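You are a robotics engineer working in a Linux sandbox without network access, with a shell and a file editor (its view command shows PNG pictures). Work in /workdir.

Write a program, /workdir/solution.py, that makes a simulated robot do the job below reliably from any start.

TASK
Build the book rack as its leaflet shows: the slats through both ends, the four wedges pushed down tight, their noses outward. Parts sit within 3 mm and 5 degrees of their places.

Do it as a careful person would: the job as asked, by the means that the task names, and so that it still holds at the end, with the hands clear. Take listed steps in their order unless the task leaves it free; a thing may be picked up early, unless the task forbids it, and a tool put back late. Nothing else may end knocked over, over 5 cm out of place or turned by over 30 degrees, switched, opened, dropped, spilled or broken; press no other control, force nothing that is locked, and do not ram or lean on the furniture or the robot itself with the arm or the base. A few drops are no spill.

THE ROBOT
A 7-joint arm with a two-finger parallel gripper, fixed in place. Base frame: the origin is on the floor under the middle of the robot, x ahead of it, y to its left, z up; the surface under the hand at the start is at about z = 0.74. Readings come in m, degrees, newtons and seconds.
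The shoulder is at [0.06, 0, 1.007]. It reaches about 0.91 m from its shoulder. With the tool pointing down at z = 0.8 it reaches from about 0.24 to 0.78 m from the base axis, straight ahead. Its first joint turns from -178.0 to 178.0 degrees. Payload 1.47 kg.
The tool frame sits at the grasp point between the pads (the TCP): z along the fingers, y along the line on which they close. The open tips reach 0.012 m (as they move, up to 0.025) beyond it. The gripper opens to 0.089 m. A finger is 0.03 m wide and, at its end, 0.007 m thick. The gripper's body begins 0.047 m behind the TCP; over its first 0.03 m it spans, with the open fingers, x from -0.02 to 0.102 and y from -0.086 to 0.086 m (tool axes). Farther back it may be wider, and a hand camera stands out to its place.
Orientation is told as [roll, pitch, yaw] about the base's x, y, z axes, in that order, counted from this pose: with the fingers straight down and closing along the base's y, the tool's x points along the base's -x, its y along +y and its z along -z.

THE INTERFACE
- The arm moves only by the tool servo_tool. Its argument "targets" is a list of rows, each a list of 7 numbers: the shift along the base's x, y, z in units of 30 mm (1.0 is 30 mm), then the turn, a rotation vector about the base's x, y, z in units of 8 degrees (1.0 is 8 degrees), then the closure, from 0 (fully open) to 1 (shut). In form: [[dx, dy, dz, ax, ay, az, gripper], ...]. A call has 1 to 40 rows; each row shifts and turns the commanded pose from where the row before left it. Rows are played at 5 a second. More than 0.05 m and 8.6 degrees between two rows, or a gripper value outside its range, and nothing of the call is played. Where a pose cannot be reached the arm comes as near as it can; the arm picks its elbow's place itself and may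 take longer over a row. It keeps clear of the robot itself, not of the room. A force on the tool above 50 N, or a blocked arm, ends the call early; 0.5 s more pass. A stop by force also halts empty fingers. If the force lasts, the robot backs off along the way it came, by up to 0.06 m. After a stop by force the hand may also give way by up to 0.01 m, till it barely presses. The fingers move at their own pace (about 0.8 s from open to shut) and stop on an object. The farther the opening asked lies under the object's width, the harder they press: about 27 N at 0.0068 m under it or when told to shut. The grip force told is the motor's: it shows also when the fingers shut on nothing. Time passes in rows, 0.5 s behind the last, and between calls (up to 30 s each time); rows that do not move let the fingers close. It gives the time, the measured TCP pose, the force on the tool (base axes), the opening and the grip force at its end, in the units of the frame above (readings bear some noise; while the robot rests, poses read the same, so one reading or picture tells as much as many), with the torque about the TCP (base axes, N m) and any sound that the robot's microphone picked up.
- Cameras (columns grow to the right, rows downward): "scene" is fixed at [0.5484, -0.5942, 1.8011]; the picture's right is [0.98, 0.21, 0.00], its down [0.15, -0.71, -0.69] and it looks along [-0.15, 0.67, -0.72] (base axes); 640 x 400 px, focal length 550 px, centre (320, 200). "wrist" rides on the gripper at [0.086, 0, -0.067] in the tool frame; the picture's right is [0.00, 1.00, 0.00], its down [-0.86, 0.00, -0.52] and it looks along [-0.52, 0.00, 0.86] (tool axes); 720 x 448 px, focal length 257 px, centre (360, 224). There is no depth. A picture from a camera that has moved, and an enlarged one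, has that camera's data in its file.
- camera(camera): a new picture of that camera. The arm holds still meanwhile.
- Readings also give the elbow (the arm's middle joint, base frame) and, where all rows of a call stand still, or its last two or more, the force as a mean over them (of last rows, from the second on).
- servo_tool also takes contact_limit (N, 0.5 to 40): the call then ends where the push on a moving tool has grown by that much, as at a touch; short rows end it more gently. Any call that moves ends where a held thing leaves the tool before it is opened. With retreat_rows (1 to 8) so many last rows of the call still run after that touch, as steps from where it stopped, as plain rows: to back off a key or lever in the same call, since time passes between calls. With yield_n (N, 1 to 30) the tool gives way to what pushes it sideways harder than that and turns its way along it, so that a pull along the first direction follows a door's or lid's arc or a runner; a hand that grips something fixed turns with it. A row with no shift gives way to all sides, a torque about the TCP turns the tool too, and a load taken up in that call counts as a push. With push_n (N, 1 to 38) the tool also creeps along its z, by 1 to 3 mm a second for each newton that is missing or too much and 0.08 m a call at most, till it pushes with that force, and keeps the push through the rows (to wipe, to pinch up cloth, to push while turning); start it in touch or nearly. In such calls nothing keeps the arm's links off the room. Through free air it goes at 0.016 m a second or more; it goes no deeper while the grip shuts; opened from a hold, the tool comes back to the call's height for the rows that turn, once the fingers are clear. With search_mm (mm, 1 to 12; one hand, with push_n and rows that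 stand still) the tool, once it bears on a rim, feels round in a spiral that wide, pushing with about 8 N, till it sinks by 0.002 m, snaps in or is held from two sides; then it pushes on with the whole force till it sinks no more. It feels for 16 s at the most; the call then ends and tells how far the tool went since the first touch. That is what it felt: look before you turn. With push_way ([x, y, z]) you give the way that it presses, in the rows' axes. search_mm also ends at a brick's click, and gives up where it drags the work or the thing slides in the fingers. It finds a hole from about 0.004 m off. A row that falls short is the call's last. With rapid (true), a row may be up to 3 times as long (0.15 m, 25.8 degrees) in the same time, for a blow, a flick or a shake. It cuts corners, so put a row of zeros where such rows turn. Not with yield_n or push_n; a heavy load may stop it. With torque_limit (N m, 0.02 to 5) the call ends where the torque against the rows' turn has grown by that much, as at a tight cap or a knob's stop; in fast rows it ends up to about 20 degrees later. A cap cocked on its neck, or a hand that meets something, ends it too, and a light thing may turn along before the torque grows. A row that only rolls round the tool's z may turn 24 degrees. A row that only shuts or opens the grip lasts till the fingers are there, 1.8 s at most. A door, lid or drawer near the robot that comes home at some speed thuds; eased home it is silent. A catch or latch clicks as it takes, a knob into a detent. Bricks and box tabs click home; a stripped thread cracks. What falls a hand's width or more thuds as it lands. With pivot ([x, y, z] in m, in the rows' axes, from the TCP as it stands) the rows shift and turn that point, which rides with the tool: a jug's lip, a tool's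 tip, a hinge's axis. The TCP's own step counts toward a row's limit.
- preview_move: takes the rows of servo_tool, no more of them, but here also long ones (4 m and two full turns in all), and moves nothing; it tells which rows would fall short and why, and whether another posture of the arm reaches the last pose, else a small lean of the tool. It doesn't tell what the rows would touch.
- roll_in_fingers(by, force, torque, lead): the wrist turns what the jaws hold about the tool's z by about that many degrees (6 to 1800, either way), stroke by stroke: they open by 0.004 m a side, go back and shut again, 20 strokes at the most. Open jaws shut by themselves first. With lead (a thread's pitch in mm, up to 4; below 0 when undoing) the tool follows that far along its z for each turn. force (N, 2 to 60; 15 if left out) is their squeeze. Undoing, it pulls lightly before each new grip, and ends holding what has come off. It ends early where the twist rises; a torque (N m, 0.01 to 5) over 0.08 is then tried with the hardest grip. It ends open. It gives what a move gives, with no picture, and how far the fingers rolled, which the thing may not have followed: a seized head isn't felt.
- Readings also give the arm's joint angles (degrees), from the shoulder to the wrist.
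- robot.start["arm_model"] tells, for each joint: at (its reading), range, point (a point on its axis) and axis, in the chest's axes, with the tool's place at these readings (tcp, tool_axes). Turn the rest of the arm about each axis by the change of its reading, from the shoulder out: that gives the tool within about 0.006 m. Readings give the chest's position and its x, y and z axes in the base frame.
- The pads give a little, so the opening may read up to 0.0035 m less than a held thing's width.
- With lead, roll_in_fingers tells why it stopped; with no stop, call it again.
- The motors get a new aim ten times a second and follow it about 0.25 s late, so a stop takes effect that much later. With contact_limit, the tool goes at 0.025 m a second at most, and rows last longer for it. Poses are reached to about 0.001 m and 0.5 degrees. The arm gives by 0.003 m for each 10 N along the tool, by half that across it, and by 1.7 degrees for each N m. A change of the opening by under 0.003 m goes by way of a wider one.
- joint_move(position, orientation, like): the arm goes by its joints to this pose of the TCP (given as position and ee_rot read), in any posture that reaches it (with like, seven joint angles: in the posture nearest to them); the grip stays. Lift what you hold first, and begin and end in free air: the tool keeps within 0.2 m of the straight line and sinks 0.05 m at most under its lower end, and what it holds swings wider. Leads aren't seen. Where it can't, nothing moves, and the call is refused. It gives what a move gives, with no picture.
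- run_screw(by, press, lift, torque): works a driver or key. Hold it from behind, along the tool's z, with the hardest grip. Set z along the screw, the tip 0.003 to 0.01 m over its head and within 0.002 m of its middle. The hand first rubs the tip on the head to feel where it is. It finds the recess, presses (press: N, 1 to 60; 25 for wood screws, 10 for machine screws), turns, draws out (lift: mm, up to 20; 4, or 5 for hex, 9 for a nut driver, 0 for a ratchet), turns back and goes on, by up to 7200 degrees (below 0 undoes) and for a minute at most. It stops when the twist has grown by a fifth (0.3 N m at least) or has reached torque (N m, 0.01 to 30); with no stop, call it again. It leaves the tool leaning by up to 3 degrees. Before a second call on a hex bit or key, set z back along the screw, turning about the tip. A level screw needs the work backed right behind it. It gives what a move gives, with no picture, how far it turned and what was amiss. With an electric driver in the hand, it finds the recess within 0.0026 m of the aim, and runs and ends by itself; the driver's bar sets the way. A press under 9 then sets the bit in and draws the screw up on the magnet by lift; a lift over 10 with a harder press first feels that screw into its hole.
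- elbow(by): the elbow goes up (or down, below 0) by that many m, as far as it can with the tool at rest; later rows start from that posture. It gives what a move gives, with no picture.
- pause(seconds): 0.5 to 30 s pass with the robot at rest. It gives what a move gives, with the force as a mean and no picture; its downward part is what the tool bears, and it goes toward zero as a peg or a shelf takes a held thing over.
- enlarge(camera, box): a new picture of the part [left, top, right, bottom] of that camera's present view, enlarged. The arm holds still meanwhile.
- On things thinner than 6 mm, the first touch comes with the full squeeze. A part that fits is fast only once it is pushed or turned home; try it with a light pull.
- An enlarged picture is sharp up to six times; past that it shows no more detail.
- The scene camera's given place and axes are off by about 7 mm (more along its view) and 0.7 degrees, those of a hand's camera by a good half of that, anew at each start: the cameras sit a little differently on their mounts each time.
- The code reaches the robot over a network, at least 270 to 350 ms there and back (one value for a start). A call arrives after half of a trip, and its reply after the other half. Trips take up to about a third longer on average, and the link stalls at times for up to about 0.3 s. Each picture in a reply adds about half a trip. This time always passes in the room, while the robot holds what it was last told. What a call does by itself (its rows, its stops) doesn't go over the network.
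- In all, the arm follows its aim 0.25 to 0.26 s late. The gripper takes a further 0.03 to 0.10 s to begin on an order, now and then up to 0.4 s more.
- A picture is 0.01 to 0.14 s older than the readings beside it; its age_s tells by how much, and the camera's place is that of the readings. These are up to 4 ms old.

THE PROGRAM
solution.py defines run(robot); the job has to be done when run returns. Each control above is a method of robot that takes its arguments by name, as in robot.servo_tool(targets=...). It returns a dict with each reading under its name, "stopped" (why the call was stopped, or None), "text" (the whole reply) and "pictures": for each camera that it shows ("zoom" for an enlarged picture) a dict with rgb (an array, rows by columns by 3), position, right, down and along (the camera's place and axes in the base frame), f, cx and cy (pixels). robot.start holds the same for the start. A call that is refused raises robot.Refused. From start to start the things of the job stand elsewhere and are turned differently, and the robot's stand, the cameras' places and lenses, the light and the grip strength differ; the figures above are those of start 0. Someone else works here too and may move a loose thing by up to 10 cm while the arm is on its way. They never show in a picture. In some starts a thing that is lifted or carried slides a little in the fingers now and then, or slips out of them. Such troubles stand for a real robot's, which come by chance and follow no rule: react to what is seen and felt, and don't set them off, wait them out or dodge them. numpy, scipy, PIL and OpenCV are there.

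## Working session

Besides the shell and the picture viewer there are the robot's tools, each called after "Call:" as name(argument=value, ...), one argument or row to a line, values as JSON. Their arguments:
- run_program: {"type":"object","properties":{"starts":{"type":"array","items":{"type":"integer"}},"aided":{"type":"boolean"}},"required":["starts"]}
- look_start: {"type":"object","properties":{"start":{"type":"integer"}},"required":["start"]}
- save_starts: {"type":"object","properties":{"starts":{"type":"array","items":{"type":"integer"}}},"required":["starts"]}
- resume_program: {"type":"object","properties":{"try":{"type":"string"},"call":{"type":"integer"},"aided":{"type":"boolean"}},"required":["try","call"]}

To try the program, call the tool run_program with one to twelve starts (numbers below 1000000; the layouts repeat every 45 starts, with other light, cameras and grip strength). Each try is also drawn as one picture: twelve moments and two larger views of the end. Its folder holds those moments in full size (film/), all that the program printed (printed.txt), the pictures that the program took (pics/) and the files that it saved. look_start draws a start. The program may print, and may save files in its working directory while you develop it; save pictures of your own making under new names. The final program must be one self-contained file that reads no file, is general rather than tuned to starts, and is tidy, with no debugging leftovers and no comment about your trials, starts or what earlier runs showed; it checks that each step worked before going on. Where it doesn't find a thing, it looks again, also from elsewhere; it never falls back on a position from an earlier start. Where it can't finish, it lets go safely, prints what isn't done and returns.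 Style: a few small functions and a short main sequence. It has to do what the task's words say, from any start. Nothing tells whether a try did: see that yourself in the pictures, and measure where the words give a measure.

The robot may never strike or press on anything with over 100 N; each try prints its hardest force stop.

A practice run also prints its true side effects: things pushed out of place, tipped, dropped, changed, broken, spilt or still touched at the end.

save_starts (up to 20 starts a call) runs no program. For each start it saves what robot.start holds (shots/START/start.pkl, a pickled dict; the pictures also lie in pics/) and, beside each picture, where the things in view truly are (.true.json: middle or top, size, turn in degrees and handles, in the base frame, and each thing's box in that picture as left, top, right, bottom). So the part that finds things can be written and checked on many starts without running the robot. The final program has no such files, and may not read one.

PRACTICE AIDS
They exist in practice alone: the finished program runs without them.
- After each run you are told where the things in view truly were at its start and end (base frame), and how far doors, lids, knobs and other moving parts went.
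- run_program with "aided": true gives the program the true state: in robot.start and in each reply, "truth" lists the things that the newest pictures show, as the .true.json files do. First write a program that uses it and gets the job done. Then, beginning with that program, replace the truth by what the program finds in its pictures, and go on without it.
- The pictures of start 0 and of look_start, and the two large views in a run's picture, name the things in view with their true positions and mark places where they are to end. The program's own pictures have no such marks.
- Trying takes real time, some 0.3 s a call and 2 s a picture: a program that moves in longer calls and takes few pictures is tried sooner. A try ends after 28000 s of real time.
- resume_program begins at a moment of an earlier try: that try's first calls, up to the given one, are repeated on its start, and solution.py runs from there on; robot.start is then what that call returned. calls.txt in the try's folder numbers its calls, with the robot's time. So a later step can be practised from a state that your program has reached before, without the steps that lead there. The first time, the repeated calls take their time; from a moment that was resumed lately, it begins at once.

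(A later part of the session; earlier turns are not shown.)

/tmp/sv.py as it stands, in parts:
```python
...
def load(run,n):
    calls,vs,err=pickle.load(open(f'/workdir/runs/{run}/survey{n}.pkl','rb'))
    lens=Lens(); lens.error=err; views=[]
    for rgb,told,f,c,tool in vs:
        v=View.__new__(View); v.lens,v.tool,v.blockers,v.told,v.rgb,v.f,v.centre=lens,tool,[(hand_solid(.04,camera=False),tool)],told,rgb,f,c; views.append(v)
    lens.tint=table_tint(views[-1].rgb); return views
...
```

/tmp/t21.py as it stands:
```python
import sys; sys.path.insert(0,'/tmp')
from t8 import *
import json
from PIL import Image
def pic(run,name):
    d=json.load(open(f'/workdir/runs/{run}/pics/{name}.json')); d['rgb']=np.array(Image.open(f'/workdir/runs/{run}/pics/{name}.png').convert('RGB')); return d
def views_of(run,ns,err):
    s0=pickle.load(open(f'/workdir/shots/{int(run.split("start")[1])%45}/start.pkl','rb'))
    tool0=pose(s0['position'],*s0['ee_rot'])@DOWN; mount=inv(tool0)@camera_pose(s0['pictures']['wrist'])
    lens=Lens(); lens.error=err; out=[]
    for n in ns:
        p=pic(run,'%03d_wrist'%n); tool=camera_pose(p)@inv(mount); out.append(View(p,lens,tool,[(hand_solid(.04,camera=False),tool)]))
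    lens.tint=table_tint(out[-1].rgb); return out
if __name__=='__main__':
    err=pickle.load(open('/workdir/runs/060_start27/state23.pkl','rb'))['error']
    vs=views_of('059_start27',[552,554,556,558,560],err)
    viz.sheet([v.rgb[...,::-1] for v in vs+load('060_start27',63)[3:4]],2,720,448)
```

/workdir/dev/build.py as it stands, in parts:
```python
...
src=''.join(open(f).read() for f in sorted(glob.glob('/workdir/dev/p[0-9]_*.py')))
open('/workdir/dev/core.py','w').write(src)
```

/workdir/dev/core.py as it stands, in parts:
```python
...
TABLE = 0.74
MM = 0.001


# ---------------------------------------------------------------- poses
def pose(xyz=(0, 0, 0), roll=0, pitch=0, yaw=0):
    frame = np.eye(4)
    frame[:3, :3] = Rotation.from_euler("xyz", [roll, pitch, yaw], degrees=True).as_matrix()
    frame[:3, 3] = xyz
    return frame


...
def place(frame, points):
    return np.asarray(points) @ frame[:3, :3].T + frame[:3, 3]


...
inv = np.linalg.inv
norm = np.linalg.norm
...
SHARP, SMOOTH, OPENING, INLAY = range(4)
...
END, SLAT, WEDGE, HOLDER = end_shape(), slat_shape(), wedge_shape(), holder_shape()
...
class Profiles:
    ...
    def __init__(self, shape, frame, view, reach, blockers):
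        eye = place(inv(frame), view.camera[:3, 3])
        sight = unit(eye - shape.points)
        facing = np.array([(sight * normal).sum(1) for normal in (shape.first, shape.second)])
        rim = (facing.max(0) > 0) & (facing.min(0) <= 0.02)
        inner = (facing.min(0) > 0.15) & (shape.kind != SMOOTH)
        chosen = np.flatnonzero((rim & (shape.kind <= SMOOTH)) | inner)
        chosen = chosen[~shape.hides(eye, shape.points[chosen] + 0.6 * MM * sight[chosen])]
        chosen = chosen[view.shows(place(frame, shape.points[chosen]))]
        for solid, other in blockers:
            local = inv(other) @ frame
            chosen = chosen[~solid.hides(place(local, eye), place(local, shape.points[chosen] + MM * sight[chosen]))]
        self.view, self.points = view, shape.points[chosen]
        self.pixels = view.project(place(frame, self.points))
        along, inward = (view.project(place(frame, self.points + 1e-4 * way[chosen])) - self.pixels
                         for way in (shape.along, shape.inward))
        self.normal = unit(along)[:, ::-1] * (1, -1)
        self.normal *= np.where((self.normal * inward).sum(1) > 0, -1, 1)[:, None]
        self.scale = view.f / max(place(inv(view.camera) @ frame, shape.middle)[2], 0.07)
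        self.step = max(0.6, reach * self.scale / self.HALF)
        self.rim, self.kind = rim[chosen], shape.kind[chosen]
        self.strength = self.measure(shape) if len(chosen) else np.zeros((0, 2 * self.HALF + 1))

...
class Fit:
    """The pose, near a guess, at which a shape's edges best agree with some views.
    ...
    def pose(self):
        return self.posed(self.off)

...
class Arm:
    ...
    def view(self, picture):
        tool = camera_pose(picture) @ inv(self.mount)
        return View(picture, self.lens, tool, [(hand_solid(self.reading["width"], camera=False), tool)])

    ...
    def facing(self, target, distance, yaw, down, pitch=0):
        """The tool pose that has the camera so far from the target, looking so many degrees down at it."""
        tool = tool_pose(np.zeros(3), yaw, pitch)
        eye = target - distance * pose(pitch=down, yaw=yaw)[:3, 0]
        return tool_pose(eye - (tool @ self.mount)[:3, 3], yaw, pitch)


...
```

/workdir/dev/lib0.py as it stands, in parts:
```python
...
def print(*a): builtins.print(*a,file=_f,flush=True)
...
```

View /tmp/m.png

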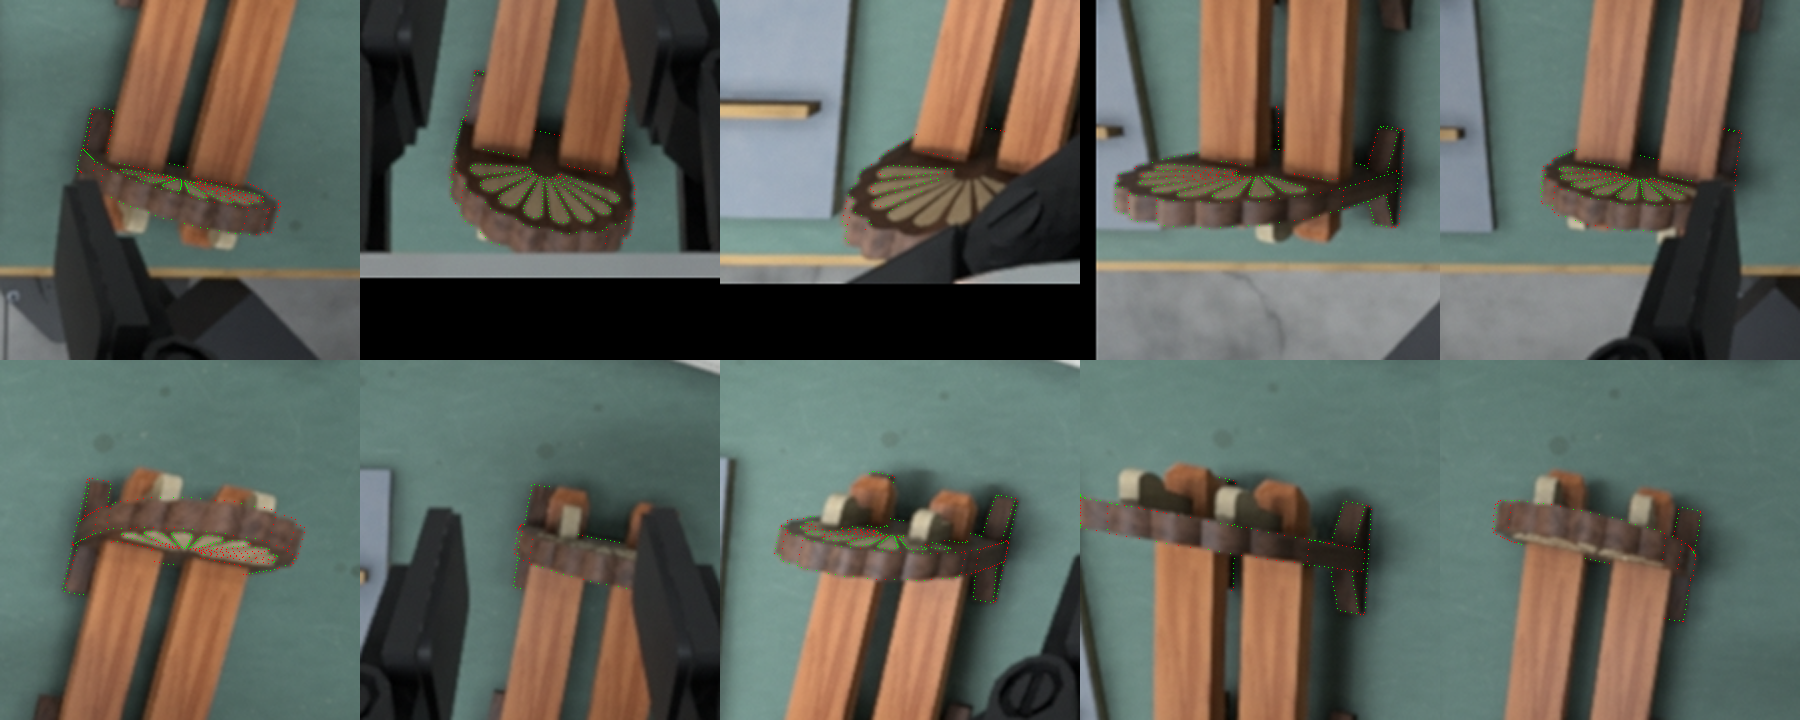

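```bash
cd /workdir/dev; python3 - <<'EOF'
s=open('/workdir/dev/core.py').read()
s=s.replace("        inner = (facing.min(0) > 0.15) & (shape.kind != SMOOTH)\n","        self.scale = view.f / max(place(inv(view.camera) @ frame, shape.middle)[2], 0.07)\n        inner = (facing.min(0) > np.maximum(0.15, RES[0] / self.scale * (shape.kind == INLAY))) & (shape.kind != SMOOTH)\n")
s=s.replace("MM = 0.001\n","MM = 0.001\nRES=[0]\n",1)
open('/tmp/corex.py','w').write(s)
EOF
cat > /tmp/t28.py <<'EOF'
import sys; sys.path.insert(0,'/tmp')
import corex; sys.modules['core']=corex
from t21 import *
from multiprocessing import Pool
def f(run):
    ns=lambda p:sorted(int(re.findall(r'(\d+)\.pkl',f)[0]) for f in glob.glob(f'/workdir/runs/{run}/{p}*.pkl'))
    n=ns('survey')[-1]; st=max(k for k in ns('state') if k<n)
    s=pickle.load(open(f'/workdir/runs/{run}/state{st}.pkl','rb')); vs=load(run,n)
    parts=[(SLAT if k[0] else WEDGE,s['ends'][0]@v) for k,v in s['fitted'].items()]
    rng=np.random.default_rng(1); out=[]
    offs=[pose(np.r_[rng.normal(0,.02,2),0],yaw=rng.normal(0,12)) for _ in range(5)]
    for res,bl in ((0,0),(0,1),(250,1),(330,1)):
        corex.RES[0]=res; T=[];F=[0]
        for i,e in enumerate(s['ends']):
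            t=Fit(END,e,vs,[4,4,4,3,3,4],blockers=parts*bl); T.append(t.score)
            for o in offs:
                g=Fit(END,e@o,vs,[4,4,4,3,3,4],blockers=parts*bl)
                if norm(place(g.pose-t.pose,END.corners),axis=1).max()>.008: F.append(g.score)
        out+=[min(T),max(F)]
    return run,out
runs=[d.split('/')[-1] for p in ('057*','06[345]_*') for d in sorted(glob.glob('/workdir/runs/'+p))]
R=Pool(2).map(f,runs); M=np.array([r[1] for r in R]); np.set_printoptions(precision=2,linewidth=150,suppress=True)
for k in np.argsort(M[:,0])[:6]: print(runs[k],M[k])
print('min',M.min(0)); print('mean',M.mean(0)); print('max',M.max(0))
EOF
time python3 /tmp/t28.py
```

```text
Still running in the background as job /tmp/bash_jobs.1000/ed9592f58c66 (pid 13003).
```

```bash
cat /tmp/bash_jobs.1000/ed9592f58c66/stdout; cat /tmp/bash_jobs.1000/ed9592f58c66/stderr | tail; cat /tmp/bash_jobs.1000/ed9592f58c66/rc; cd /workdir/dev; wc -l p*.py core.py; diff core.py /tmp/core_063.py && echo same
```

```text
065_start118 [0.34 0.19 0.4  0.24 0.38 0.2  0.38 0.23]
065_start120 [0.37 0.22 0.44 0.24 0.47 0.22 0.42 0.23]
057_start225 [0.39 0.21 0.45 0.25 0.43 0.21 0.46 0.19]
064_start65 [0.39 0.2  0.47 0.22 0.46 0.22 0.45 0.23]
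065_start119 [0.4  0.22 0.48 0.22 0.47 0.22 0.47 0.22]
057_start235 [0.4  0.19 0.5  0.2  0.49 0.21 0.44 0.23]
min [0.34 0.18 0.4  0.2  0.38 0.19 0.38 0.17]
mean [0.49 0.24 0.58 0.26 0.57 0.25 0.55 0.24]
max [0.64 0.35 0.74 0.33 0.74 0.33 0.72 0.32]

real	12m4.844s
user	23m38.720s
sys	0m16.327s
0
   279 p1_shapes.py
   219 p2_vision.py
   206 p3_arm.py
   146 p4_survey.py
   148 p5_plan.py
   303 p6_hand.py
   587 p7_job.py
  1888 core.py
  3776 total
same
```

```bash
cd /workdir/dev; cat p7_job.py
```

```text
# ---------------------------------------------------------------- the job

ATTEMPTS = 10
SPAN = 2 * (END_HALF + SHOULDER)    # from one end's middle to the other's
TIGHT = 0.0338                      # how far a tight wedge stands out above its tenon
TENON = SLAT.corners[SLAT.corners[:, 0] > 0.06]
VIEWPOINTS = [(-0.3, 0.44, 22), (-0.15, 0.58, 35), (0.15, 0.58, 35), (0.3, 0.44, 22), (0, 0.44, 22)]
MORE_VIEWPOINTS = [(-0.3, 0.35, 22), *VIEWPOINTS[:-1], (0.3, 0.35, 22), VIEWPOINTS[-1]]
FLAT_SLAT = [shift(z=height) for height in (0.007, 0.017, 0.027)]
PROPPED_SLAT = [shift(z=0.043), pose((0, 0, 0.03), pitch=-9), pose((0, 0, 0.03), pitch=9)]
FALLEN_WEDGE = [pose((0.027, -side * 0.0085, 0.0059), pitch=90) @ pose(yaw=side * 90) for side in (-1, 1)] + [
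    pose((0.027, 0, 0), pitch=-90, yaw=180), pose((0.025, 0, 0.0263), pitch=75)]
LIFTING_PLACES = [(90, 0), (270, 0)] + list(itertools.product((0, 180), (0.018, 0, -0.018)))
NEARBY = np.moveaxis(np.mgrid[-60:60:2.5, -60:60:2.5, -35:35:2.5], 0, -1) * MM


def seat(end, side):
    """The pose of a slat that is home in that end, with its x through the mortise."""
    return end @ shift(END_HALF + SHOULDER, side * MORTISE_Y, MORTISE_Z) @ pose(yaw=180)


def turned_in(slat, out, yaw, pitch=0):
    """A slat that is so far from home, turned about the place where it goes through the end."""
    pivot = shift(SHOULDER + out)
    return slat @ pivot @ pose(yaw=yaw, pitch=pitch) @ inv(pivot)


def wedge_in(end, side, top=TIGHT, out=0.0):
    """The pose of a wedge whose top is so far above that tenon and whose back is so far from the end."""
    return seat(end, side) @ shift(SHOULDER + 2 * END_HALF + out, 0, SLAT_HALF + top)


def over_hole(end, side, slat):
    """The pose of a wedge whose tip is just above the middle of what shows of the slat's hole."""
    wall = place(inv(wedge_in(end, side, 0)) @ slat, (HOLE_OUTER, 0, SLAT_HALF))
    if wall[0] < 0.009:
        raise Trouble("the tenon is not far enough through")
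    play = max((wall[0] - 0.0107) / 2, 0.3 * MM)
    return wedge_in(end, side, 0) @ shift(play, wall[1], wall[2] + WEDGE_LENGTH + 0.004)


def bare_tenon(view, slat):
    """How much of a slat's tenon still shows between its shoulder and the end; 0 where that can't be seen."""
    xs = np.arange(0.07, 0.133, 0.25 * MM)
    points = place(slat, [[(x, y * MM, SLAT_HALF) for x in xs] for y in (-12, -10, -8, 8, 10, 12)])
    colour = log_colour(view.sample(cv2.GaussianBlur(np.float32(view.rgb), (0, 0), 1), points).mean(0))
    darkening = (colour[:-6] - colour[6:]) @ (1.5, 0, -0.5) * view.shows(points[0])[6:]
    return xs[3 + darkening.argmax()] - SHOULDER if darkening.max() > 0.5 else 0.0


def cream_body(views, centre, things):
    """The largest lump of points near a place that have the wedges' colour in every view that shows them."""
    points = centre + NEARBY.reshape(-1, 3)
    shown = np.array([view.shows(points, things) for view in views])
    cream = [view.likeness(log_colour(view.colours_at(points)), CREAM) > 0.4 for view in views]
    inside = (cream | ~shown).all(0) & (shown.sum(0) > 1) & (points[:, 2] > TABLE)
    for shape, frame in things:
        if shape in (END, WEDGE):
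            inside[inside] = shape.gap(place(inv(frame), points[inside])) > 0.004
    lumps = ndimage.label(ndimage.binary_opening(inside.reshape(NEARBY.shape[:3])))[0].ravel()
    return points[lumps == 1 + np.bincount(lumps, minlength=2)[1:].argmax()]


def bedded(wedge):
    """The pose near that one in which a wedge lies flat on the table or on a board, or None."""
    for ground, rest in itertools.product((0, 0.009), FALLEN_WEDGE):
        flat = pose((0, 0, TABLE + ground), yaw=heading(wedge)) @ rest
        flat[:2, 3] += place(wedge - flat, WEDGE.middle)[:2]
        if norm(place(wedge - flat, WEDGE.corners), axis=1).max() < 0.004:
            return flat
    return None


def ways_to_lie(points):
    """Poses in which a wedge lies along those points; none where they are too few to be one."""
    if len(points) < 200:
        return
    middle = points.mean(0)
    along = np.linalg.eigh(np.cov(points.T))[1][:, -1]
    for (x, y, z), roll in itertools.product((along, -along), (0, 90, 180, 270)):
        turn = pose(middle, pitch=np.degrees(np.arccos(z)), yaw=np.degrees(np.arctan2(y, x)))
        yield turn @ pose(yaw=roll) @ pose(-WEDGE.middle)


class Job(Hand):
    """What is known of the parts, and the leaflet's steps. A step may be taken again after a trouble."""

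    def __init__(self, robot):
        super().__init__(robot)
        self.site = self.holder = None
        self.ends = []          # the first end comes first once there is a site
        self.slats, self.wedges = [], []    # those that wait
        self.holes = {y: pose((-0.0073, y, 0.035), pitch=-0.7) for y in HOLDER_HOLES}    # how a wedge stands in each
        self.fitted = {}        # by (shape, end, side): the pose in the first end's frame
        self.parts = {}         # the same in the base frame

    @property
    def rack(self):
        return self.ends[0]

    def joined(self, within=0.03):
        """Whether the second end is on the slats, so near its home."""
        return norm(place(inv(self.rack), self.ends[1][:3, 3]) - (SPAN, 0, 0)) < within

    @property
    def built(self):
        """The rack so far, as (shape, pose) pairs."""
        ends = [(END, end) for end in self.ends[:1 + self.joined()]]
        return ends + [(key[0], part) for key, part in self.parts.items()]

    def note(self, key, frame):
        self.fitted[key], self.parts[key] = inv(self.rack) @ frame, frame

    def count(self, shape):
        return sum(key[0] is shape for key in self.fitted)

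    @property
    def wedge_astray(self):
        return len(self.wedges) + self.count(WEDGE) < 4

    # ---- finding the parts

    def look_around(self, attempt):
        """Survey the table, from other places at each attempt, and find every part."""
        arm, views = self.arm, []
        arm.set_opening(0.04)
        stray = arc((0, 0), 0.03 * (attempt > 0), [100 * attempt])[0]
        for u, v, pitch in MORE_VIEWPOINTS if attempt > 1 else VIEWPOINTS:
            goal = tool_pose(place(pose(yaw=-45), (u + stray[0], v + stray[1], LOOKOUT)), -135, pitch)
            if not views:
                arm.swing(goal)
            arm.move(goal, 0.23, rest=2)
            views.append(arm.wide_view())
        arm.lens.tint = table_tint(views[-1].rgb)
        self.survey = Survey(views, self.site is not None and self.survey.table)
        self.find_ends()
        try:
            self.find_wedges()
            self.find_slats(attempt > 0)
        except Trouble:
            if arm.lens.calibrated:
                raise

    def find_ends(self):
        ends = [self.survey.find(END, [shift(z=0.004)], [4, 4, 4, 3, 3, 4], self.ends) for _ in range(2)]
        if self.ends:
            ends = min((ends, ends[::-1]),
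                       key=lambda pair: np.sqrt(norm(np.subtract(pair, self.ends)[:, :3, 3], axis=1)).sum())
        if self.site is not None:
            ends[0][:], ends[1][:] = (facing_like(end, way) for end, way in zip(ends, both_ways(self.site)))
        for end in ends:
            if end[2, 2] > np.cos(np.radians(1.5)):
                end[:] = levelled(end)
        self.ends = ends
        self.parts = {key: self.survey.add(key[0], self.rack @ local) for key, local in self.fitted.items()}

    def find_wedges(self):
        survey = self.survey
        holder = survey.find(HOLDER, [shift(z=0.0397)], [3, 6, 1, 0.3, 0.3, 3])
        holder[:] = min(both_ways(holder), key=lambda frame: survey.bare[cells(place(frame, WEDGE_BOARD.cloud))].mean())
        survey.add(WEDGE_BOARD, holder.copy())
        self.holder, wedges = holder, [levelled(holder) @ local for local in self.holes.values()]
        self.wedges = [survey.add(WEDGE, wedge) for wedge in wedges if survey.likeness(WEDGE_HEAD, wedge) > 0.4]

    def find_slats(self, disturbed):
        survey, rests = self.survey, FLAT_SLAT + PROPPED_SLAT * disturbed
        self.slats = [survey.find(SLAT, rests, [6, 4, 4, 1, 3, 3]) for _ in range(2 - self.count(SLAT))]
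        for slat in self.slats * disturbed:
            others = self.others(slat)
            level, *rolled = (Fit(SLAT, slat @ pose(roll=roll), survey.views, [2, 2, 3, spread, 1, 1], slat, others)
                              for roll, spread in ((0, 1), (-17, 5), (17, 5)))
            fit = max(rolled, key=lambda fit: fit.score)
            if fit.score > level.score + 0.012 and is_canted(fit.pose):
                slat[:] = fit.pose
        with contextlib.suppress(Trouble):
            survey.add(RAILS, survey.find(SLAT_BOARD, [shift()], [5, 5, 1, 0.3, 0.3, 3]))

    def find_fallen_wedge(self):
        """Study the likely places. Where that is in vain and the rack covers one of them, move the rack."""
        rests = [shift(z=TABLE + ground) @ rest for ground in (0, 0.012, 0.045) for rest in FALLEN_WEDGE]
        spots = [place(guess, WEDGE.middle) for guess in self.survey.guesses(WEDGE, rests, 360, 0.045, 180)]
        for spot in spots:
            with contextlib.suppress(NotFound):
                return self.study_wedge(spot)
        covered = [spot for spot in spots if distance_to(relief(self.built) > 0)[cells(spot)] < 0.015]
        if covered:
            self.uncover(covered[0])
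        raise NotFound("a wedge is not to be seen")

    def study_wedge(self, centre):
        """Look at a place from three sides; returns the pose of the wedge that lies there."""
        views, things = [], self.survey.things
        self.arm.set_opening(0.04)
        for turn, down, pitch in ((-90, 60, 0), (0, 60, 0), (90, 85, 25)):
            self.inspect(centre, 0.23, turn, down, pitch)
            views.append(self.arm.close_view(centre + block(0.05, 0.05, -0.02, 0.02)))
        fits = [Fit(WEDGE, guess, views, [3, 3, 3, 5, 5, 10], guess @ pose(WEDGE.middle), things)
                for guess in ways_to_lie(cream_body(views, centre, things))]
        fit = best_fit(fits, least=0.5, enough=1)
        if fit is None:
            raise NotFound("a wedge is not where it was")
        return self.survey.add(WEDGE, fit.pose)

    def calibrate(self):
        """Learn how the wrist camera sits by looking at an end from five sides."""
        end, views = min(self.ends, key=lambda end: norm(end[:2, 3] - 0.35)), []
        for turn, down, pitch, distance in ((-110, 55, -10, 0.33), (-110, 80, 20, 0.23), (0, 60, 0, 0.3),
                                            (110, 85, 25, 0.23), (110, 50, -15, 0.33)):
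            self.inspect(place(end, (0, 0, 0.06)), distance, turn, down, pitch)
            views.append(self.arm.close_view(place(end, END.corners * 1.15)))
        others = self.others(end)
        for spreads, turn, needed in (((5, 8, 11), 2, 3), ((1, 3, 6), 0.5, 4), ((0.5,), 0.3, 4)):
            fits = [best_fit((Fit(END, end, [view], [spread] * 3 + [turn] * 3, blockers=others) for spread in spreads),
                             least=0.4, enough=0.5) for view in views]
            fits = [fit for fit in fits if fit]
            if len(fits) < needed:
                self.arm.lens.error = np.eye(4)
                raise Trouble("an end is not where it was")
            end = calibrate(self.arm.lens, fits)
        self.arm.lens.calibrated = True

    # ---- the first end

    def park(self, shape, frame, site=None):
        """Put an end or a slat down on a level place off the site, and correct its pose in place."""
        grip = END_GRIP if shape is END else SLAT_GRIP
        goal = choose_parking(self.survey, shape, frame, shift(z=-shape.corners[:, 2].min()), [grip.tool()], site)
        self.pick(shape, frame, grip, both_ways(goal))
        self.put(goal)

    def clear_site(self, site, slats):
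        """Put aside the second end and those slats where they are in the way."""
        for shape, frame in [(END, self.ends[1])] + [(SLAT, slat) for slat in slats]:
            if in_the_way(shape, frame, site):
                self.park(shape, frame, site)

    def drift(self):
        """How far the rack, once built on the first end as it stands, would be from its site."""
        return norm(place(self.rack - self.site, FLOOR), axis=1).max()

    def stand_first_end(self):
        if self.site is not None and self.drift() < 0.012:
            return
        for slat in itertools.filterfalse(is_canted, self.slats):
            with contextlib.suppress(NoRoom):
                self.free(slat)
        self.site = choose_site(self.survey, self.ends, self.slats)
        self.ends.sort(key=lambda end: gap_to(END, end)[cells(place(self.site, ROOM))].min())
        self.clear_site(self.site, self.slats)
        self.pick(END, self.rack, END_GRIP, both_ways(self.site))
        self.put(self.site)
        self.arm.rise(0.02, rest=2)
        self.sight(END, self.rack, [2, 2, 1, 1, 1, 2])

    def move_rack(self, goal, lift):
        """Lift the unfinished rack by its first end, set it down at the goal and find the parts anew."""
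        self.pick(END, self.rack, END_GRIP)
        self.engaged, goal = True, facing_like(goal, self.rack)
        self.arm.rise(lift, 0.03)
        self.arm.move(shift(z=lift) @ goal @ inv(self.held), 0.04)
        self.lower(goal)
        self.release(END_GRIP.hover)
        self.look_around(0)

    def straighten_rack(self):
        """Move the unfinished rack back to its site where it is far from it and the way is free."""
        loose = [(END, self.ends[1])] * (not self.joined()) + [(SLAT, slat) for slat in self.slats]
        if not self.fitted or self.wedge_astray or any(in_the_way(*part, self.site) for part in loose):
            return
        if self.drift() > 0.025:
            with contextlib.suppress(NoRoom):
                self.move_rack(self.site, 0.005 + 0.02 * self.joined())

    def uncover(self, spot):
        """Move the rack away from a wedge that lies under it or hard by it."""
        points = np.concatenate([place(frame, shape.outline(0.012)) for shape, frame in self.built])
        heights, options = grown(self.survey.heights([frame for _, frame in self.built]), 0.008), []
        for length, angle in itertools.product((0.04, 0.06, 0.08, 0.1, 0.12), range(0, 360, 15)):
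            step = np.r_[arc((0, 0), length, [angle])[0], 0]
            bumps = min(clearance(heights, points + way) for way in (step, step / 2 + (0, 0, 0.015))) < -0.003
            room = norm((points + step - spot)[:, :2], axis=1) - 0.3 * (points[:, 2] - TABLE)
            reach = max(strain(pose(step) @ way @ END_GRIP.tool()).clip(max=50) for way in both_ways(self.rack))
            options.append((200 * (bumps or not self.survey.table[cells(points + step)].all())
                            + 10 * crowding(room.min(), 0.06) + reach + 10 * length, tuple(step)))
        cost, step = min(options)
        if cost > 100:
            raise NoRoom("the hand cannot get at a wedge")
        self.move_rack(pose(step) @ self.rack, 0.02 + 0.01 * self.joined())
< truncated lines 291-295 >
...y, whose tip is in that mortise already."""
        home = seat(self.rack, side)
        for slat in self.slats:
            slat[:] = facing_like(slat, home)
            tip = place(inv(home) @ slat, (SLAT_TIP, 0, 0))
            if SHOULDER < tip[0] < SLAT_TIP + 0.01 and norm(tip[1:]) < 0.015:
                return slat
        return None

    def fit_slat(self, side):
        slat = self.started_slat(side)
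        if slat is None:
            if not self.fitted:
                self.stand_first_end()
            out = self.bring_slat(side)
        else:
            out = -(inv(seat(self.rack, side)) @ slat)[0, 3]
            self.pick(SLAT, slat, STARTED_SLAT_GRIP)
        start = turned_in(seat(self.rack, side) @ shift(-out), out, 0.6 * side, 0.8)
        tip = place(self.held, (SLAT_TIP - 0.01, 0, 0))
        self.arm.go(shift(z=-0.3 * MM) @ start @ inv(self.held), (2, 0.4, 0.4), tip)
        self.push_slat(side, out)
        slat = self.release(0.1)
        self.rack[:2] = levelled(slat @ inv(seat(np.eye(4), side)))[:2]
        self.travel(tool_pose(place(self.rack, (0.03, 0, 0.2)), yaw_of(self.rack) + 180, 10))
        self.sight(END, self.rack, [3, 3, 0.2, 0.1, 0.1, 2])
        self.sight(SLAT, slat, [2, 1, 2, 0.5, 2, 1])
        miss = place(inv(seat(self.rack, side)) @ slat, (SHOULDER, 0, 0)) - (SHOULDER, 0, 0)
        if (np.abs(miss) > (0.0025, 0.005, 0.005)).any():
            raise Trouble("the slat is not home")
        self.note((SLAT, 0, side), slat)

    def bring_slat(self, side):
        """Fetch a slat and hold it before a mortise; returns how far it has to go."""
        goals = [seat(self.rack, side) @ shift(-0.08)]
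        slat, *rest = sorted(self.slats, key=lambda slat: gap_to(SLAT, slat)[cells(place(self.rack, PATH))].min()
                             + (self.choose_grip(slat, SLAT_GRIP, goals)[0] > 100))
        self.clear_site(self.rack, [])
        with contextlib.suppress(NoRoom):
            self.clear_site(self.rack, rest)
            if not lies_flat(slat) or self.choose_grip(slat, SLAT_GRIP, goals)[3] > 10:
                self.park(SLAT, slat)
        self.pick(SLAT, slat, SLAT_GRIP, goals)
        self.carry(seat(self.rack, side) @ shift(-0.085, -0.03 * side, 0.06) @ pose(pitch=-8))
        self.sight(END, self.rack, [3, 3, 0.2, 0.1, 0.1, 2])
        before = seat(self.rack, side) @ shift(-0.075)
        self.arm.move(shift(z=0.035) @ before @ inv(self.held), 0.1)
        self.arm.move(before @ inv(self.held), 0.1, rest=2)
        self.sight_load()
        return 0.06

    def push_slat(self, side, out):
        """Push the lightly held slat home by stages, sinking a little so that it bears on the end and does not lift it.

        A slat that jams turns the end, and comes free by turning along.
        """
        arm, self.engaged = self.arm, True
        for _ in range(6):
            step = out + 0.003 if out < 0.02 else max(out - 0.028, 0.013)
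            arm.move(arm.aim @ self.held @ shift(step, 0, -0.015 * step) @ inv(self.held), 0.03, rest=1)
            self.sight_load()
            expected = out - step
            out = max(bare_tenon(arm.close_view(place(self.carried, TENON)), self.carried), expected)
            if out < 0.003:
                return
            if out > 0.043:
                arm.move(arm.aim @ self.held @ shift(-0.03) @ inv(self.held), 0.03)
                self.engaged = False
                raise Trouble("the slat does not go into its mortise")
            jammed, droop = out > expected + 0.006, np.degrees(self.carried[2, 0])
            if jammed or droop > 0.5:
                arm.move(turned_in(arm.aim @ self.held, out, 1.8 * side * jammed, droop + 0.4) @ inv(self.held), 0.03)

    # ---- the wedges

    def fit_wedge(self, which, side):
        wedge = self.seen_wedge(which, side)
        if wedge is None:
            self.fetch_wedge(which, side)
            wedge = self.insert_wedge(which, side)
        self.note((WEDGE, which, side), wedge)
        self.press(wedge, wedge_in(self.ends[which], side))

    def seen_wedge(self, which, side):
        """Look at a tenon from above; returns the pose of its wedge, or None where it has none."""
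        end, key = self.ends[which], (WEDGE, which, side)
        if self.fitted.pop(key, None) is not None:
            self.survey.remove(self.parts.pop(key))
        self.arm.set_opening(0.04)
        self.travel(wedge_in(end, side, 0.095) @ WEDGE_GRIP.tool())
        self.sight(END, end, [2, 2, 0.2, 0.1, 0.3, 1])
        view = self.arm.close_view(place(wedge_in(end, side, TIGHT + 0.01), WEDGE.corners))
        fit = best_fit((Fit(WEDGE_HEAD, wedge_in(end, side, top), [view], [1, 1, 3, 1, 2, 1])
                        for top in (TIGHT, TIGHT + 0.01, TIGHT + 0.02)), least=0.42, enough=0.5)
        return self.survey.add(WEDGE, fit.pose) if fit else None

    def lifting_grip(self, wedge):
        """The handiest grip from above on a fallen wedge, after its cost."""
        options = []
        for (yaw, along), pitch, height in itertools.product(LIFTING_PLACES, (0, -25, 25), (2 * MM, 6 * MM)):
            grip = fallen_grip(wedge, pitch, yaw, along, height)
            options.append((self.choose_grip(wedge, grip, [])[0] + 300 * height + 2 * (yaw % 180 > 0), grip))
        return min(options, key=lambda option: option[0])

    def park_wedge(self, wedge):
        """Lay a fallen wedge down where the leaning hand can get at it; returns its new pose."""
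        cost, grip = self.lifting_grip(wedge)
        if cost > 100:
            raise NoRoom("the hand cannot get at a wedge")
        rest = pose(yaw=-heading(wedge)) @ wedge
        rest[:3, 3] -= [*place(rest, WEDGE.middle)[:2], place(rest, WEDGE.corners)[:, 2].min()]
        tools = [grip.tool(pitch=grip.pitches[0]), fallen_grip(wedge, 45, height=3 * MM).tool(pitch=45)]
        goal = choose_parking(self.survey, WEDGE, wedge, rest, tools, self.rack)
        self.pick(WEDGE, wedge, grip)
        self.survey.remove(self.put(goal))
        return self.study_wedge(place(wedge, WEDGE.middle))

    def lay_ready(self, wedge):
        """The pose of a fallen wedge once it lies flat where the leaning hand can get at it."""
        for _ in range(4):
            flat = bedded(wedge)
            if flat is not None:
                wedge[:] = flat
                if self.choose_grip(wedge, fallen_grip(wedge, 45), [])[0] < 100:
                    return wedge
            wedge = self.park_wedge(wedge)
        raise Trouble("a wedge does not come to lie flat")

    def restand(self, wedge, grip):
        """Pick a wedge up and stand it in the holder where the upright hand can take it; returns its new pose."""
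        self.inspect(self.holder[:3, 3], 0.25, 0, 70, 10)
        self.sight(HOLDER, self.holder, [1, 2, 0.5, 0.2, 0.2, 1], least=0.25)
        cost, stands = self.tightness(0.04, wedge), []
        for y, yaw in itertools.product(HOLDER_HOLES, (0, 90, 180, 270)):
            stand = levelled(self.holder) @ pose((0, y, 0.035), yaw=yaw) @ shift(-0.0058)
            if all(norm((stand - other)[:3, 3]) > 0.03 for other in self.wedges):
                tools = shift(z=0.011) @ grip.tool(pitch=grip.pitches[0]), WEDGE_GRIP.tool()
                stands.append((sum(cost(stand @ tool) for tool in tools) + (yaw % 180 > 0), y, yaw, stand))
        _, y, yaw, stand = min(stands)
        self.pick(WEDGE, wedge, grip)
        stand = self.stow(stand)
        self.holes[y] = pose((0, y, 0.043 if yaw % 180 else 0.035), yaw=yaw) @ shift(-0.0068)
        stand[:] = levelled(self.holder) @ self.holes[y]
        return stand

    def retrieve_wedge(self):
        """Find the wedge that is astray; returns its pose once it stands again."""
        wedge = self.find_fallen_wedge()
        if is_upright(wedge) and self.choose_grip(wedge, WEDGE_GRIP, [])[0] < 100:
            return wedge
        if self.lifting_grip(wedge)[0] > 100:
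            self.uncover(place(wedge, WEDGE.middle))
            wedge = self.find_fallen_wedge()
        wedge = self.lay_ready(wedge)
        return self.restand(wedge, fallen_grip(wedge, 45))

    def fetch_wedge(self, which, side):
        """Take a wedge out of the holder. One that is astray or hard to get at is first stood there anew."""
        for _ in range(2):
            if self.wedge_astray:
                wedge = self.retrieve_wedge()
                self.wedges.append(wedge)
                self.straighten_rack()
            if not self.wedges:
                break
            goals = [wedge_in(self.ends[which], side)]
            self.wedges.sort(key=lambda wedge: self.choose_grip(wedge, WEDGE_GRIP, goals)[0] + radius(wedge[:3, 3]))
            wedge = self.wedges.pop(0)
            if self.choose_grip(wedge, WEDGE_GRIP, [])[0] > 100:
                wedge = self.restand(wedge, min(LEANING_GRIPS, key=lambda grip: self.choose_grip(wedge, grip, [])[0]))
            with contextlib.suppress(NotFound):
                return self.pick(WEDGE, wedge, WEDGE_GRIP, goals)
            self.survey.remove(wedge)
        raise NotFound("a wedge is not where it was")

    def aim_wedge(self, which, side):
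        """Hold the wedge over a tenon's hole; returns the pose from which it is to go down."""
        arm, end, slat = self.arm, self.ends[which], self.parts[SLAT, 0, -side if which else side]
        self.carry(wedge_in(end, side, WEDGE_LENGTH + 0.04, 0.03))
        self.sight(END, end, [2, 2, 0.2, 0.1, 0.3, 1], [5, 5, 0.2, 0.1, 0.3, 3])
        slat[:] = seat(end, side)
        view = arm.close_view(place(slat, TENON))
        self.sight(SLAT, slat, [1.5, 0.5, 0.3, 0.3, 1, 0.5], view=view, about=slat @ shift(0.1))
        arm.move(over_hole(end, side, slat) @ inv(self.held), 0.06, rest=2)
        view = self.sight_load()
        with contextlib.suppress(Trouble):
            self.sight(SLAT, slat, [1, 1, 0.3, 0.3, 1, 0.5], view=view, about=slat @ shift(0.1))
        return over_hole(end, side, slat)

    def insert_wedge(self, which, side):
        end = self.ends[which]
        for outwards in np.array([0, 0, 1]) * MM:
            if self.feed(self.aim_wedge(which, side) @ shift(outwards)):
                self.engaged = True
                way = (inv(end) @ (wedge_in(end, side, WEDGE_LENGTH - 0.024, 0.4 * MM) - self.carried))[:3, 3]
                self.arm.move(pose(end[:3, :3] @ (way * (1, 0, 1))) @ self.arm.aim, 0.02, contact_limit=4)
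                return self.release(0.04)
        raise Trouble("the wedge does not go into its hole")

    def press(self, wedge, home):
        """Push a wedge down with the shut fingertips until it is home and bears."""
        arm, tool = self.arm, home @ tool_pose((NOSE_GRIP, (inv(home) @ wedge)[1, 3], 0.0241), 180)
        arm.set_opening(0)
        arm.move(shift(z=max((wedge - home)[2, 3], 0) + 0.003) @ tool, 0.06)
        for force in (1, 1, 1.3, 1.6, 2, 2.5, 3, 5, 8):
            arm.play([arm.aim] * 14, push_n=force)
            proud = (arm.tool - tool)[2, 3]
            if proud < -0.004 or (proud < 0.001 and arm.reading["mean force"][2] > 0.5):
                break
        arm.rise(0.05)
        if abs(proud) > 0.003:
            raise Trouble("the wedge does not sit as it should")

    def tighten(self):
        for which, side in itertools.product((0, 1), (-1, 1)):
            self.fit_wedge(which, side)
        self.check_ends()

    # ---- the second end

    def fit_second_end(self):
        arm, home = self.arm, self.rack @ shift(SPAN) @ pose(yaw=180)
        started = (np.abs(untwist(inv(home @ shift(-0.025)) @ self.ends[1])) < [0.03, 0.008, 0.008, 5, 5, 8]).all()
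        stations = [home @ pose((-0.11, 0, 0.016), pitch=lean) for lean in (0, -6, 6)]
        goals = [] if started else [way for station in stations for way in both_ways(station)]
        self.pick(END, self.ends[1], END_GRIP, goals)
        self.turn_for(home)
        if not started:
            home = self.bring_second_end(home, min(stations, key=lambda station: strain(station @ inv(self.held))))
        self.leave(0.022)
        self.sight(END, self.ends[1], [1.5, 2, 0.3, 0.3, 0.3, 1], view=arm.wide_view())
        off = (inv(home) @ self.ends[1])[:3, 3]
        if abs(off[1]) > 0.003 and not started:
            raise Trouble("the second end is not in line with the slats")
        arm.rise(MM)
        arm.move(pose((0.006 - off[0]) * home[:3, 0]) @ arm.aim, 0.03)
        self.ends[1][:] = home @ shift(0.003)
        arm.set_opening(0.04)
        arm.rise(0.08)
        self.check_ends()

    def check_ends(self):
        """Look at the rack from above and see that the second end is home."""
        turn = wrap(2 * (yaw_of(self.rack) + 90 - bearing(self.ends[1][:3, 3]))) / 2
        self.arm.set_opening(0.04)
        self.inspect(place(self.rack, (SPAN / 2, 0, 0.06)), 0.3, turn, 75, 15)
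        view = self.arm.wide_view()
        for end in self.ends:
            self.sight(END, end, [3, 2, 0.3, 0.3, 1, 2], view=view)
        if not self.joined(0.004):
            raise Trouble("the second end is not home")

    def bring_second_end(self, home, station):
        """Stand the held end before the tenons; returns its home, corrected by where they point."""
        self.carry(station)
        view, slats = self.arm.wide_view(), [self.parts[SLAT, 0, side] for side in (-1, 1)]
        for slat in slats:
            slat[:] = facing_like(slat, home)
            self.sight(SLAT, slat, [2, 2, 1, 0.3, 1, 1], view=view)
        tenons = [place(inv(home) @ slat, (-SHOULDER - END_HALF, 0, 0))[:2] for slat in slats]
        home = home @ shift(*np.mean(tenons, axis=0))
        self.engaged = True
        self.arm.move(station @ inv(self.held), 0.1)
        self.arm.move(home @ shift(-0.061, 0, 0.014) @ inv(self.held), 0.06)
        self.lower(home @ shift(-0.061))
        return home


def take_step(job, name, step, *details):
    """Look, take the step, and begin anew after a trouble; tells whether it got done."""
    for attempt in range(ATTEMPTS):
        try:
            job.look_around(attempt)
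            job.straighten_rack()
            step(*details)
            return True
        except Trouble as trouble:
            print(f"{name}: {trouble}")
            job.let_go(trouble)
    return False


def run(robot):
    job = Job(robot)
    steps = [("finding the parts", job.calibrate), ("the first end", job.stand_first_end),
             ("the first slat", job.fit_slat, -1), ("the second slat", job.fit_slat, 1),
             ("the first wedge", job.fit_wedge, 0, -1), ("the second wedge", job.fit_wedge, 0, 1),
             ("the second end", job.fit_second_end),
             ("the third wedge", job.fit_wedge, 1, -1), ("the fourth wedge", job.fit_wedge, 1, 1),
             ("tightening the wedges", job.tighten)]
    while steps and take_step(job, *steps[0]):
        steps.pop(0)
    print("Not done: " + ", ".join(name for name, *_ in steps) if steps else "The rack is built.")
```

```bash
cd /workdir/dev; cat p4_survey.py; cat /tmp/t28.py; diff core.py /tmp/corex.py
```

```text
# ---------------------------------------------------------------- the survey

CELL, PROBES = 0.004, 120
PLAN = np.stack(np.meshgrid(*[np.arange(-0.3, 0.95, CELL)] * 2, [0.0], indexing="ij"), -1)[:, :, 0]


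def cells(points):
    index = np.rint((points[..., :2] - PLAN[0, 0, :2]) / CELL).astype(int).clip(0, len(PLAN) - 1)
    return index[..., 0], index[..., 1]


def stamped(plan, spots, offsets, layers=0):
    """By spot and offset, what a plan (or a stack of plans) holds at each offset from each spot."""
    stride = len(PLAN)
    steps = np.rint(offsets[:, :2] / CELL).astype(int) @ (stride, 1) + layers * stride ** 2
    return plan.take(np.ravel_multi_index(cells(spots), PLAN.shape[:2])[:, None] + steps, mode="clip")


def grown(plan, by):
    size = 2 * round(by / CELL) + 1
    return cv2.dilate(np.float32(plan), cv2.getStructuringElement(cv2.MORPH_ELLIPSE, (size, size)))


def distance_to(mask):
    return np.minimum(CELL * cv2.distanceTransform(np.uint8(~mask), cv2.DIST_L2, 5), 1)


def spanned(indices):
    """The convex part of the plan that those cells span."""
    hull = cv2.convexHull(np.int32(indices)[:, ::-1].copy())
    return cv2.fillConvexPoly(np.zeros(PLAN.shape[:2], np.uint8), hull, 1) > 0


def relief(things):
    """How high above the table those (shape, pose) pairs stand in each cell."""
    height = np.zeros(PLAN.shape[:2])
    for shape, frame in things:
        points = place(frame, shape.cloud)
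        np.maximum.at(height, cells(points), points[:, 2] + MM - TABLE)
    return height


def some(points, count):
    """A choice of those points that favours the outlying ones."""
    weights = ((points - points.mean(0))[:, :2] ** 2).sum(1)
    weights += 0.3 * weights.mean()
    return np.random.default_rng(0).choice(points, count, p=weights / weights.sum())


class Survey:
    """Views of the table from several places, and the things found in them so far."""

    def __init__(self, views, table=False):
        """table tells where the table is known to be, though it may now be covered."""
        self.views, self.things = views, []
        self.colours = [log_colour(cv2.GaussianBlur(view.rgb, (3, 3), 0)) for view in views]
        like, seen = self.plans(GREEN, [TABLE])
        green = cv2.morphologyEx(np.uint8((like * seen).max(0)[0] > 0.35), cv2.MORPH_OPEN, np.ones((3, 3)))
        _, patches, stats, _ = cv2.connectedComponentsWithStats(green)
        self.bare = (green > 0) & (stats[patches, cv2.CC_STAT_AREA] > 0.08 ** 2 / CELL ** 2)
        inner = np.argwhere(distance_to(~self.bare) > 0.02)
        if not len(inner):
            raise Trouble("the table is not to be seen")
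        self.table = (grown(spanned(inner), 0.02) > 0) | table
        self.air = spanned(np.r_[inner, np.c_[cells(np.array([(-0.3, 0), (0, -0.3), (0.9, -0.3)]))]]) & ~self.table
        self.known = self.bare | self.air

    def add(self, shape, frame):
        self.things.append((shape, frame))
        self.known |= grown(relief(self.things[-1:]), 0.016) > 0
        return frame

    def remove(self, frame):
        self.things = [thing for thing in self.things if thing[1] is not frame]

    def plans(self, colours, heights):
        """By view, height and cell: how like those colours it looks, and whether it is seen and not yet explained."""
        plans = []
        for view, colour in zip(self.views, self.colours):
            like = np.float32(view.likeness(colour, colours))
            fresh = 1 - view.mask([thing for thing in self.things if thing[0].colours is colours], 0)
            seen = [fresh * (1 - view.mask(view.blockers + self.things, z)) for z in heights]
            plans.append([view.sample(np.dstack([like, part]), PLAN + (0, 0, z)) for part, z in zip(seen, heights)])
        return np.moveaxis(plans, -1, 0)

    def likeness(self, shape, frame):
        """From 0 to 1: how far a shape at that pose has its colour in the views that show it."""
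        points = place(frame, shape.cloud[shape.gap(shape.cloud) < -0.004])
        return np.median([view.sample(np.float32(view.likeness(colour, shape.colours)), points[None]).mean()
                          for view, colour in zip(self.views, self.colours) if view.shows(points).all()] or [0])

    def guesses(self, shape, rests, turn=180, apart=0.02, askew=40):
        """Poses, the best first, in which a shape has its colour inside it and not beside it.

        It is alike after the given turn. Any two guesses lie so far apart or so far askew.
        """
        shell = shape.grid(0.004, 0.012)
        shell = shell[np.abs(shape.gap(shell) - 0.008) < 0.004]
        probes = []
        for rest in rests:
            inside, outside = place(rest, some(shape.cloud, PROBES)), place(rest, shell)
            beside = np.abs(outside[:, 2] - inside[:, 2].mean()) < np.abs(inside[:, 2] - inside[:, 2].mean()).max()
            probes.append(np.r_[inside, some(outside[beside], PROBES)])
        heights = np.arange(np.min(probes, (0, 1))[2] + 0.004, np.max(probes, (0, 1))[2] + 0.004, 0.008)
        like, seen = self.plans(shape.colours, heights)
        shown = seen.sum(0) > 1.5
        volume = np.exp((np.log(like + 0.05) * seen).sum(0) / (seen.sum(0) + 1e-3)) * shown
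        likely = self.table & (radius(PLAN) < 0.8) & (grown(volume.max(0), 0.02) > 0.3)
        spots = PLAN[::2, ::2][likely[::2, ::2]]
        rows = []
        for rest, points in zip(rests, probes):
            layers = np.abs(points[:, 2:] - heights).argmin(1)
            for yaw in range(0, turn, 6):
                total, count = (stamped(plan, spots, place(pose(yaw=yaw), points), layers).reshape(-1, 2, PROBES).sum(2)
                                for plan in (volume, shown))
                scores = total / (count + 0.15 * PROBES) @ (1, -0.7)
                rows += [(scores[k], spots[k], yaw, rest) for k in np.argsort(-scores)[:50]]
        rows.sort(key=lambda row: -row[0])
        for _ in range(6):
            if rows:
                _, spot, yaw, rest = rows[0]
                yield pose(spot, yaw=yaw) @ rest
                rows = [row for row in rows
                        if norm(row[1] - spot) > apart or abs(wrap(360 / turn * (row[2] - yaw))) > askew]

    def is_new(self, shape, frame):
        """Whether a shape at that pose keeps out of those of its kind that are known."""
        return all((shape.gap(place(inv(other) @ frame, shape.cloud)) < -0.002).mean() < 0.2
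                   for kind, other in self.things if kind is shape)

    def find(self, shape, rests, spread, hints=()):
        """The pose of one more thing of that shape, which is at one of the hints or lies in one of the rests."""
        guesses = itertools.chain(hints, self.guesses(shape, [shift(z=TABLE) @ rest for rest in rests]))
        fits = (Fit(shape, guess, self.views, spread, blockers=self.things)
                for guess in guesses if self.is_new(shape, guess))
        fit = best_fit(fit for fit in fits if self.is_new(shape, fit.pose))
        if fit is None:
            raise Trouble(f"{shape.name} is not to be seen")
        return self.add(shape, fit.pose)

    def heights(self, without=()):
        """How high it is in each cell without the things at those poses. What is unknown rises steeply."""
        rest = [thing for thing in self.things if not any(thing[1] is frame for frame in without)]
        return np.maximum(relief(rest), np.minimum(3 * distance_to(self.known), 0.27))
import sys; sys.path.insert(0,'/tmp')
import corex; sys.modules['core']=corex
from t21 import *
from multiprocessing import Pool
def f(run):
    ns=lambda p:sorted(int(re.findall(r'(\d+)\.pkl',f)[0]) for f in glob.glob(f'/workdir/runs/{run}/{p}*.pkl'))
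    n=ns('survey')[-1]; st=max(k for k in ns('state') if k<n)
    s=pickle.load(open(f'/workdir/runs/{run}/state{st}.pkl','rb')); vs=load(run,n)
    parts=[(SLAT if k[0] else WEDGE,s['ends'][0]@v) for k,v in s['fitted'].items()]
    rng=np.random.default_rng(1); out=[]
    offs=[pose(np.r_[rng.normal(0,.02,2),0],yaw=rng.normal(0,12)) for _ in range(5)]
    for res,bl in ((0,0),(0,1),(250,1),(330,1)):
        corex.RES[0]=res; T=[];F=[0]
        for i,e in enumerate(s['ends']):
            t=Fit(END,e,vs,[4,4,4,3,3,4],blockers=parts*bl); T.append(t.score)
            for o in offs:
                g=Fit(END,e@o,vs,[4,4,4,3,3,4],blockers=parts*bl)
                if norm(place(g.pose-t.pose,END.corners),axis=1).max()>.008: F.append(g.score)
        out+=[min(T),max(F)]
    return run,out
runs=[d.split('/')[-1] for p in ('057*','06[345]_*') for d in sorted(glob.glob('/workdir/runs/'+p))]
R=Pool(2).map(f,runs); M=np.array([r[1] for r in R]); np.set_printoptions(precision=2,linewidth=150,suppress=True)
for k in np.argsort(M[:,0])[:6]: print(runs[k],M[k])
print('min',M.min(0)); print('mean',M.mean(0)); print('max',M.max(0))
17a18
> RES=[0]
370c371,372
<         inner = (facing.min(0) > 0.15) & (shape.kind != SMOOTH)
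---
>         self.scale = view.f / max(place(inv(view.camera) @ frame, shape.middle)[2], 0.07)
>         inner = (facing.min(0) > np.maximum(0.15, RES[0] / self.scale * (shape.kind == INLAY))) & (shape.kind != SMOOTH)
```

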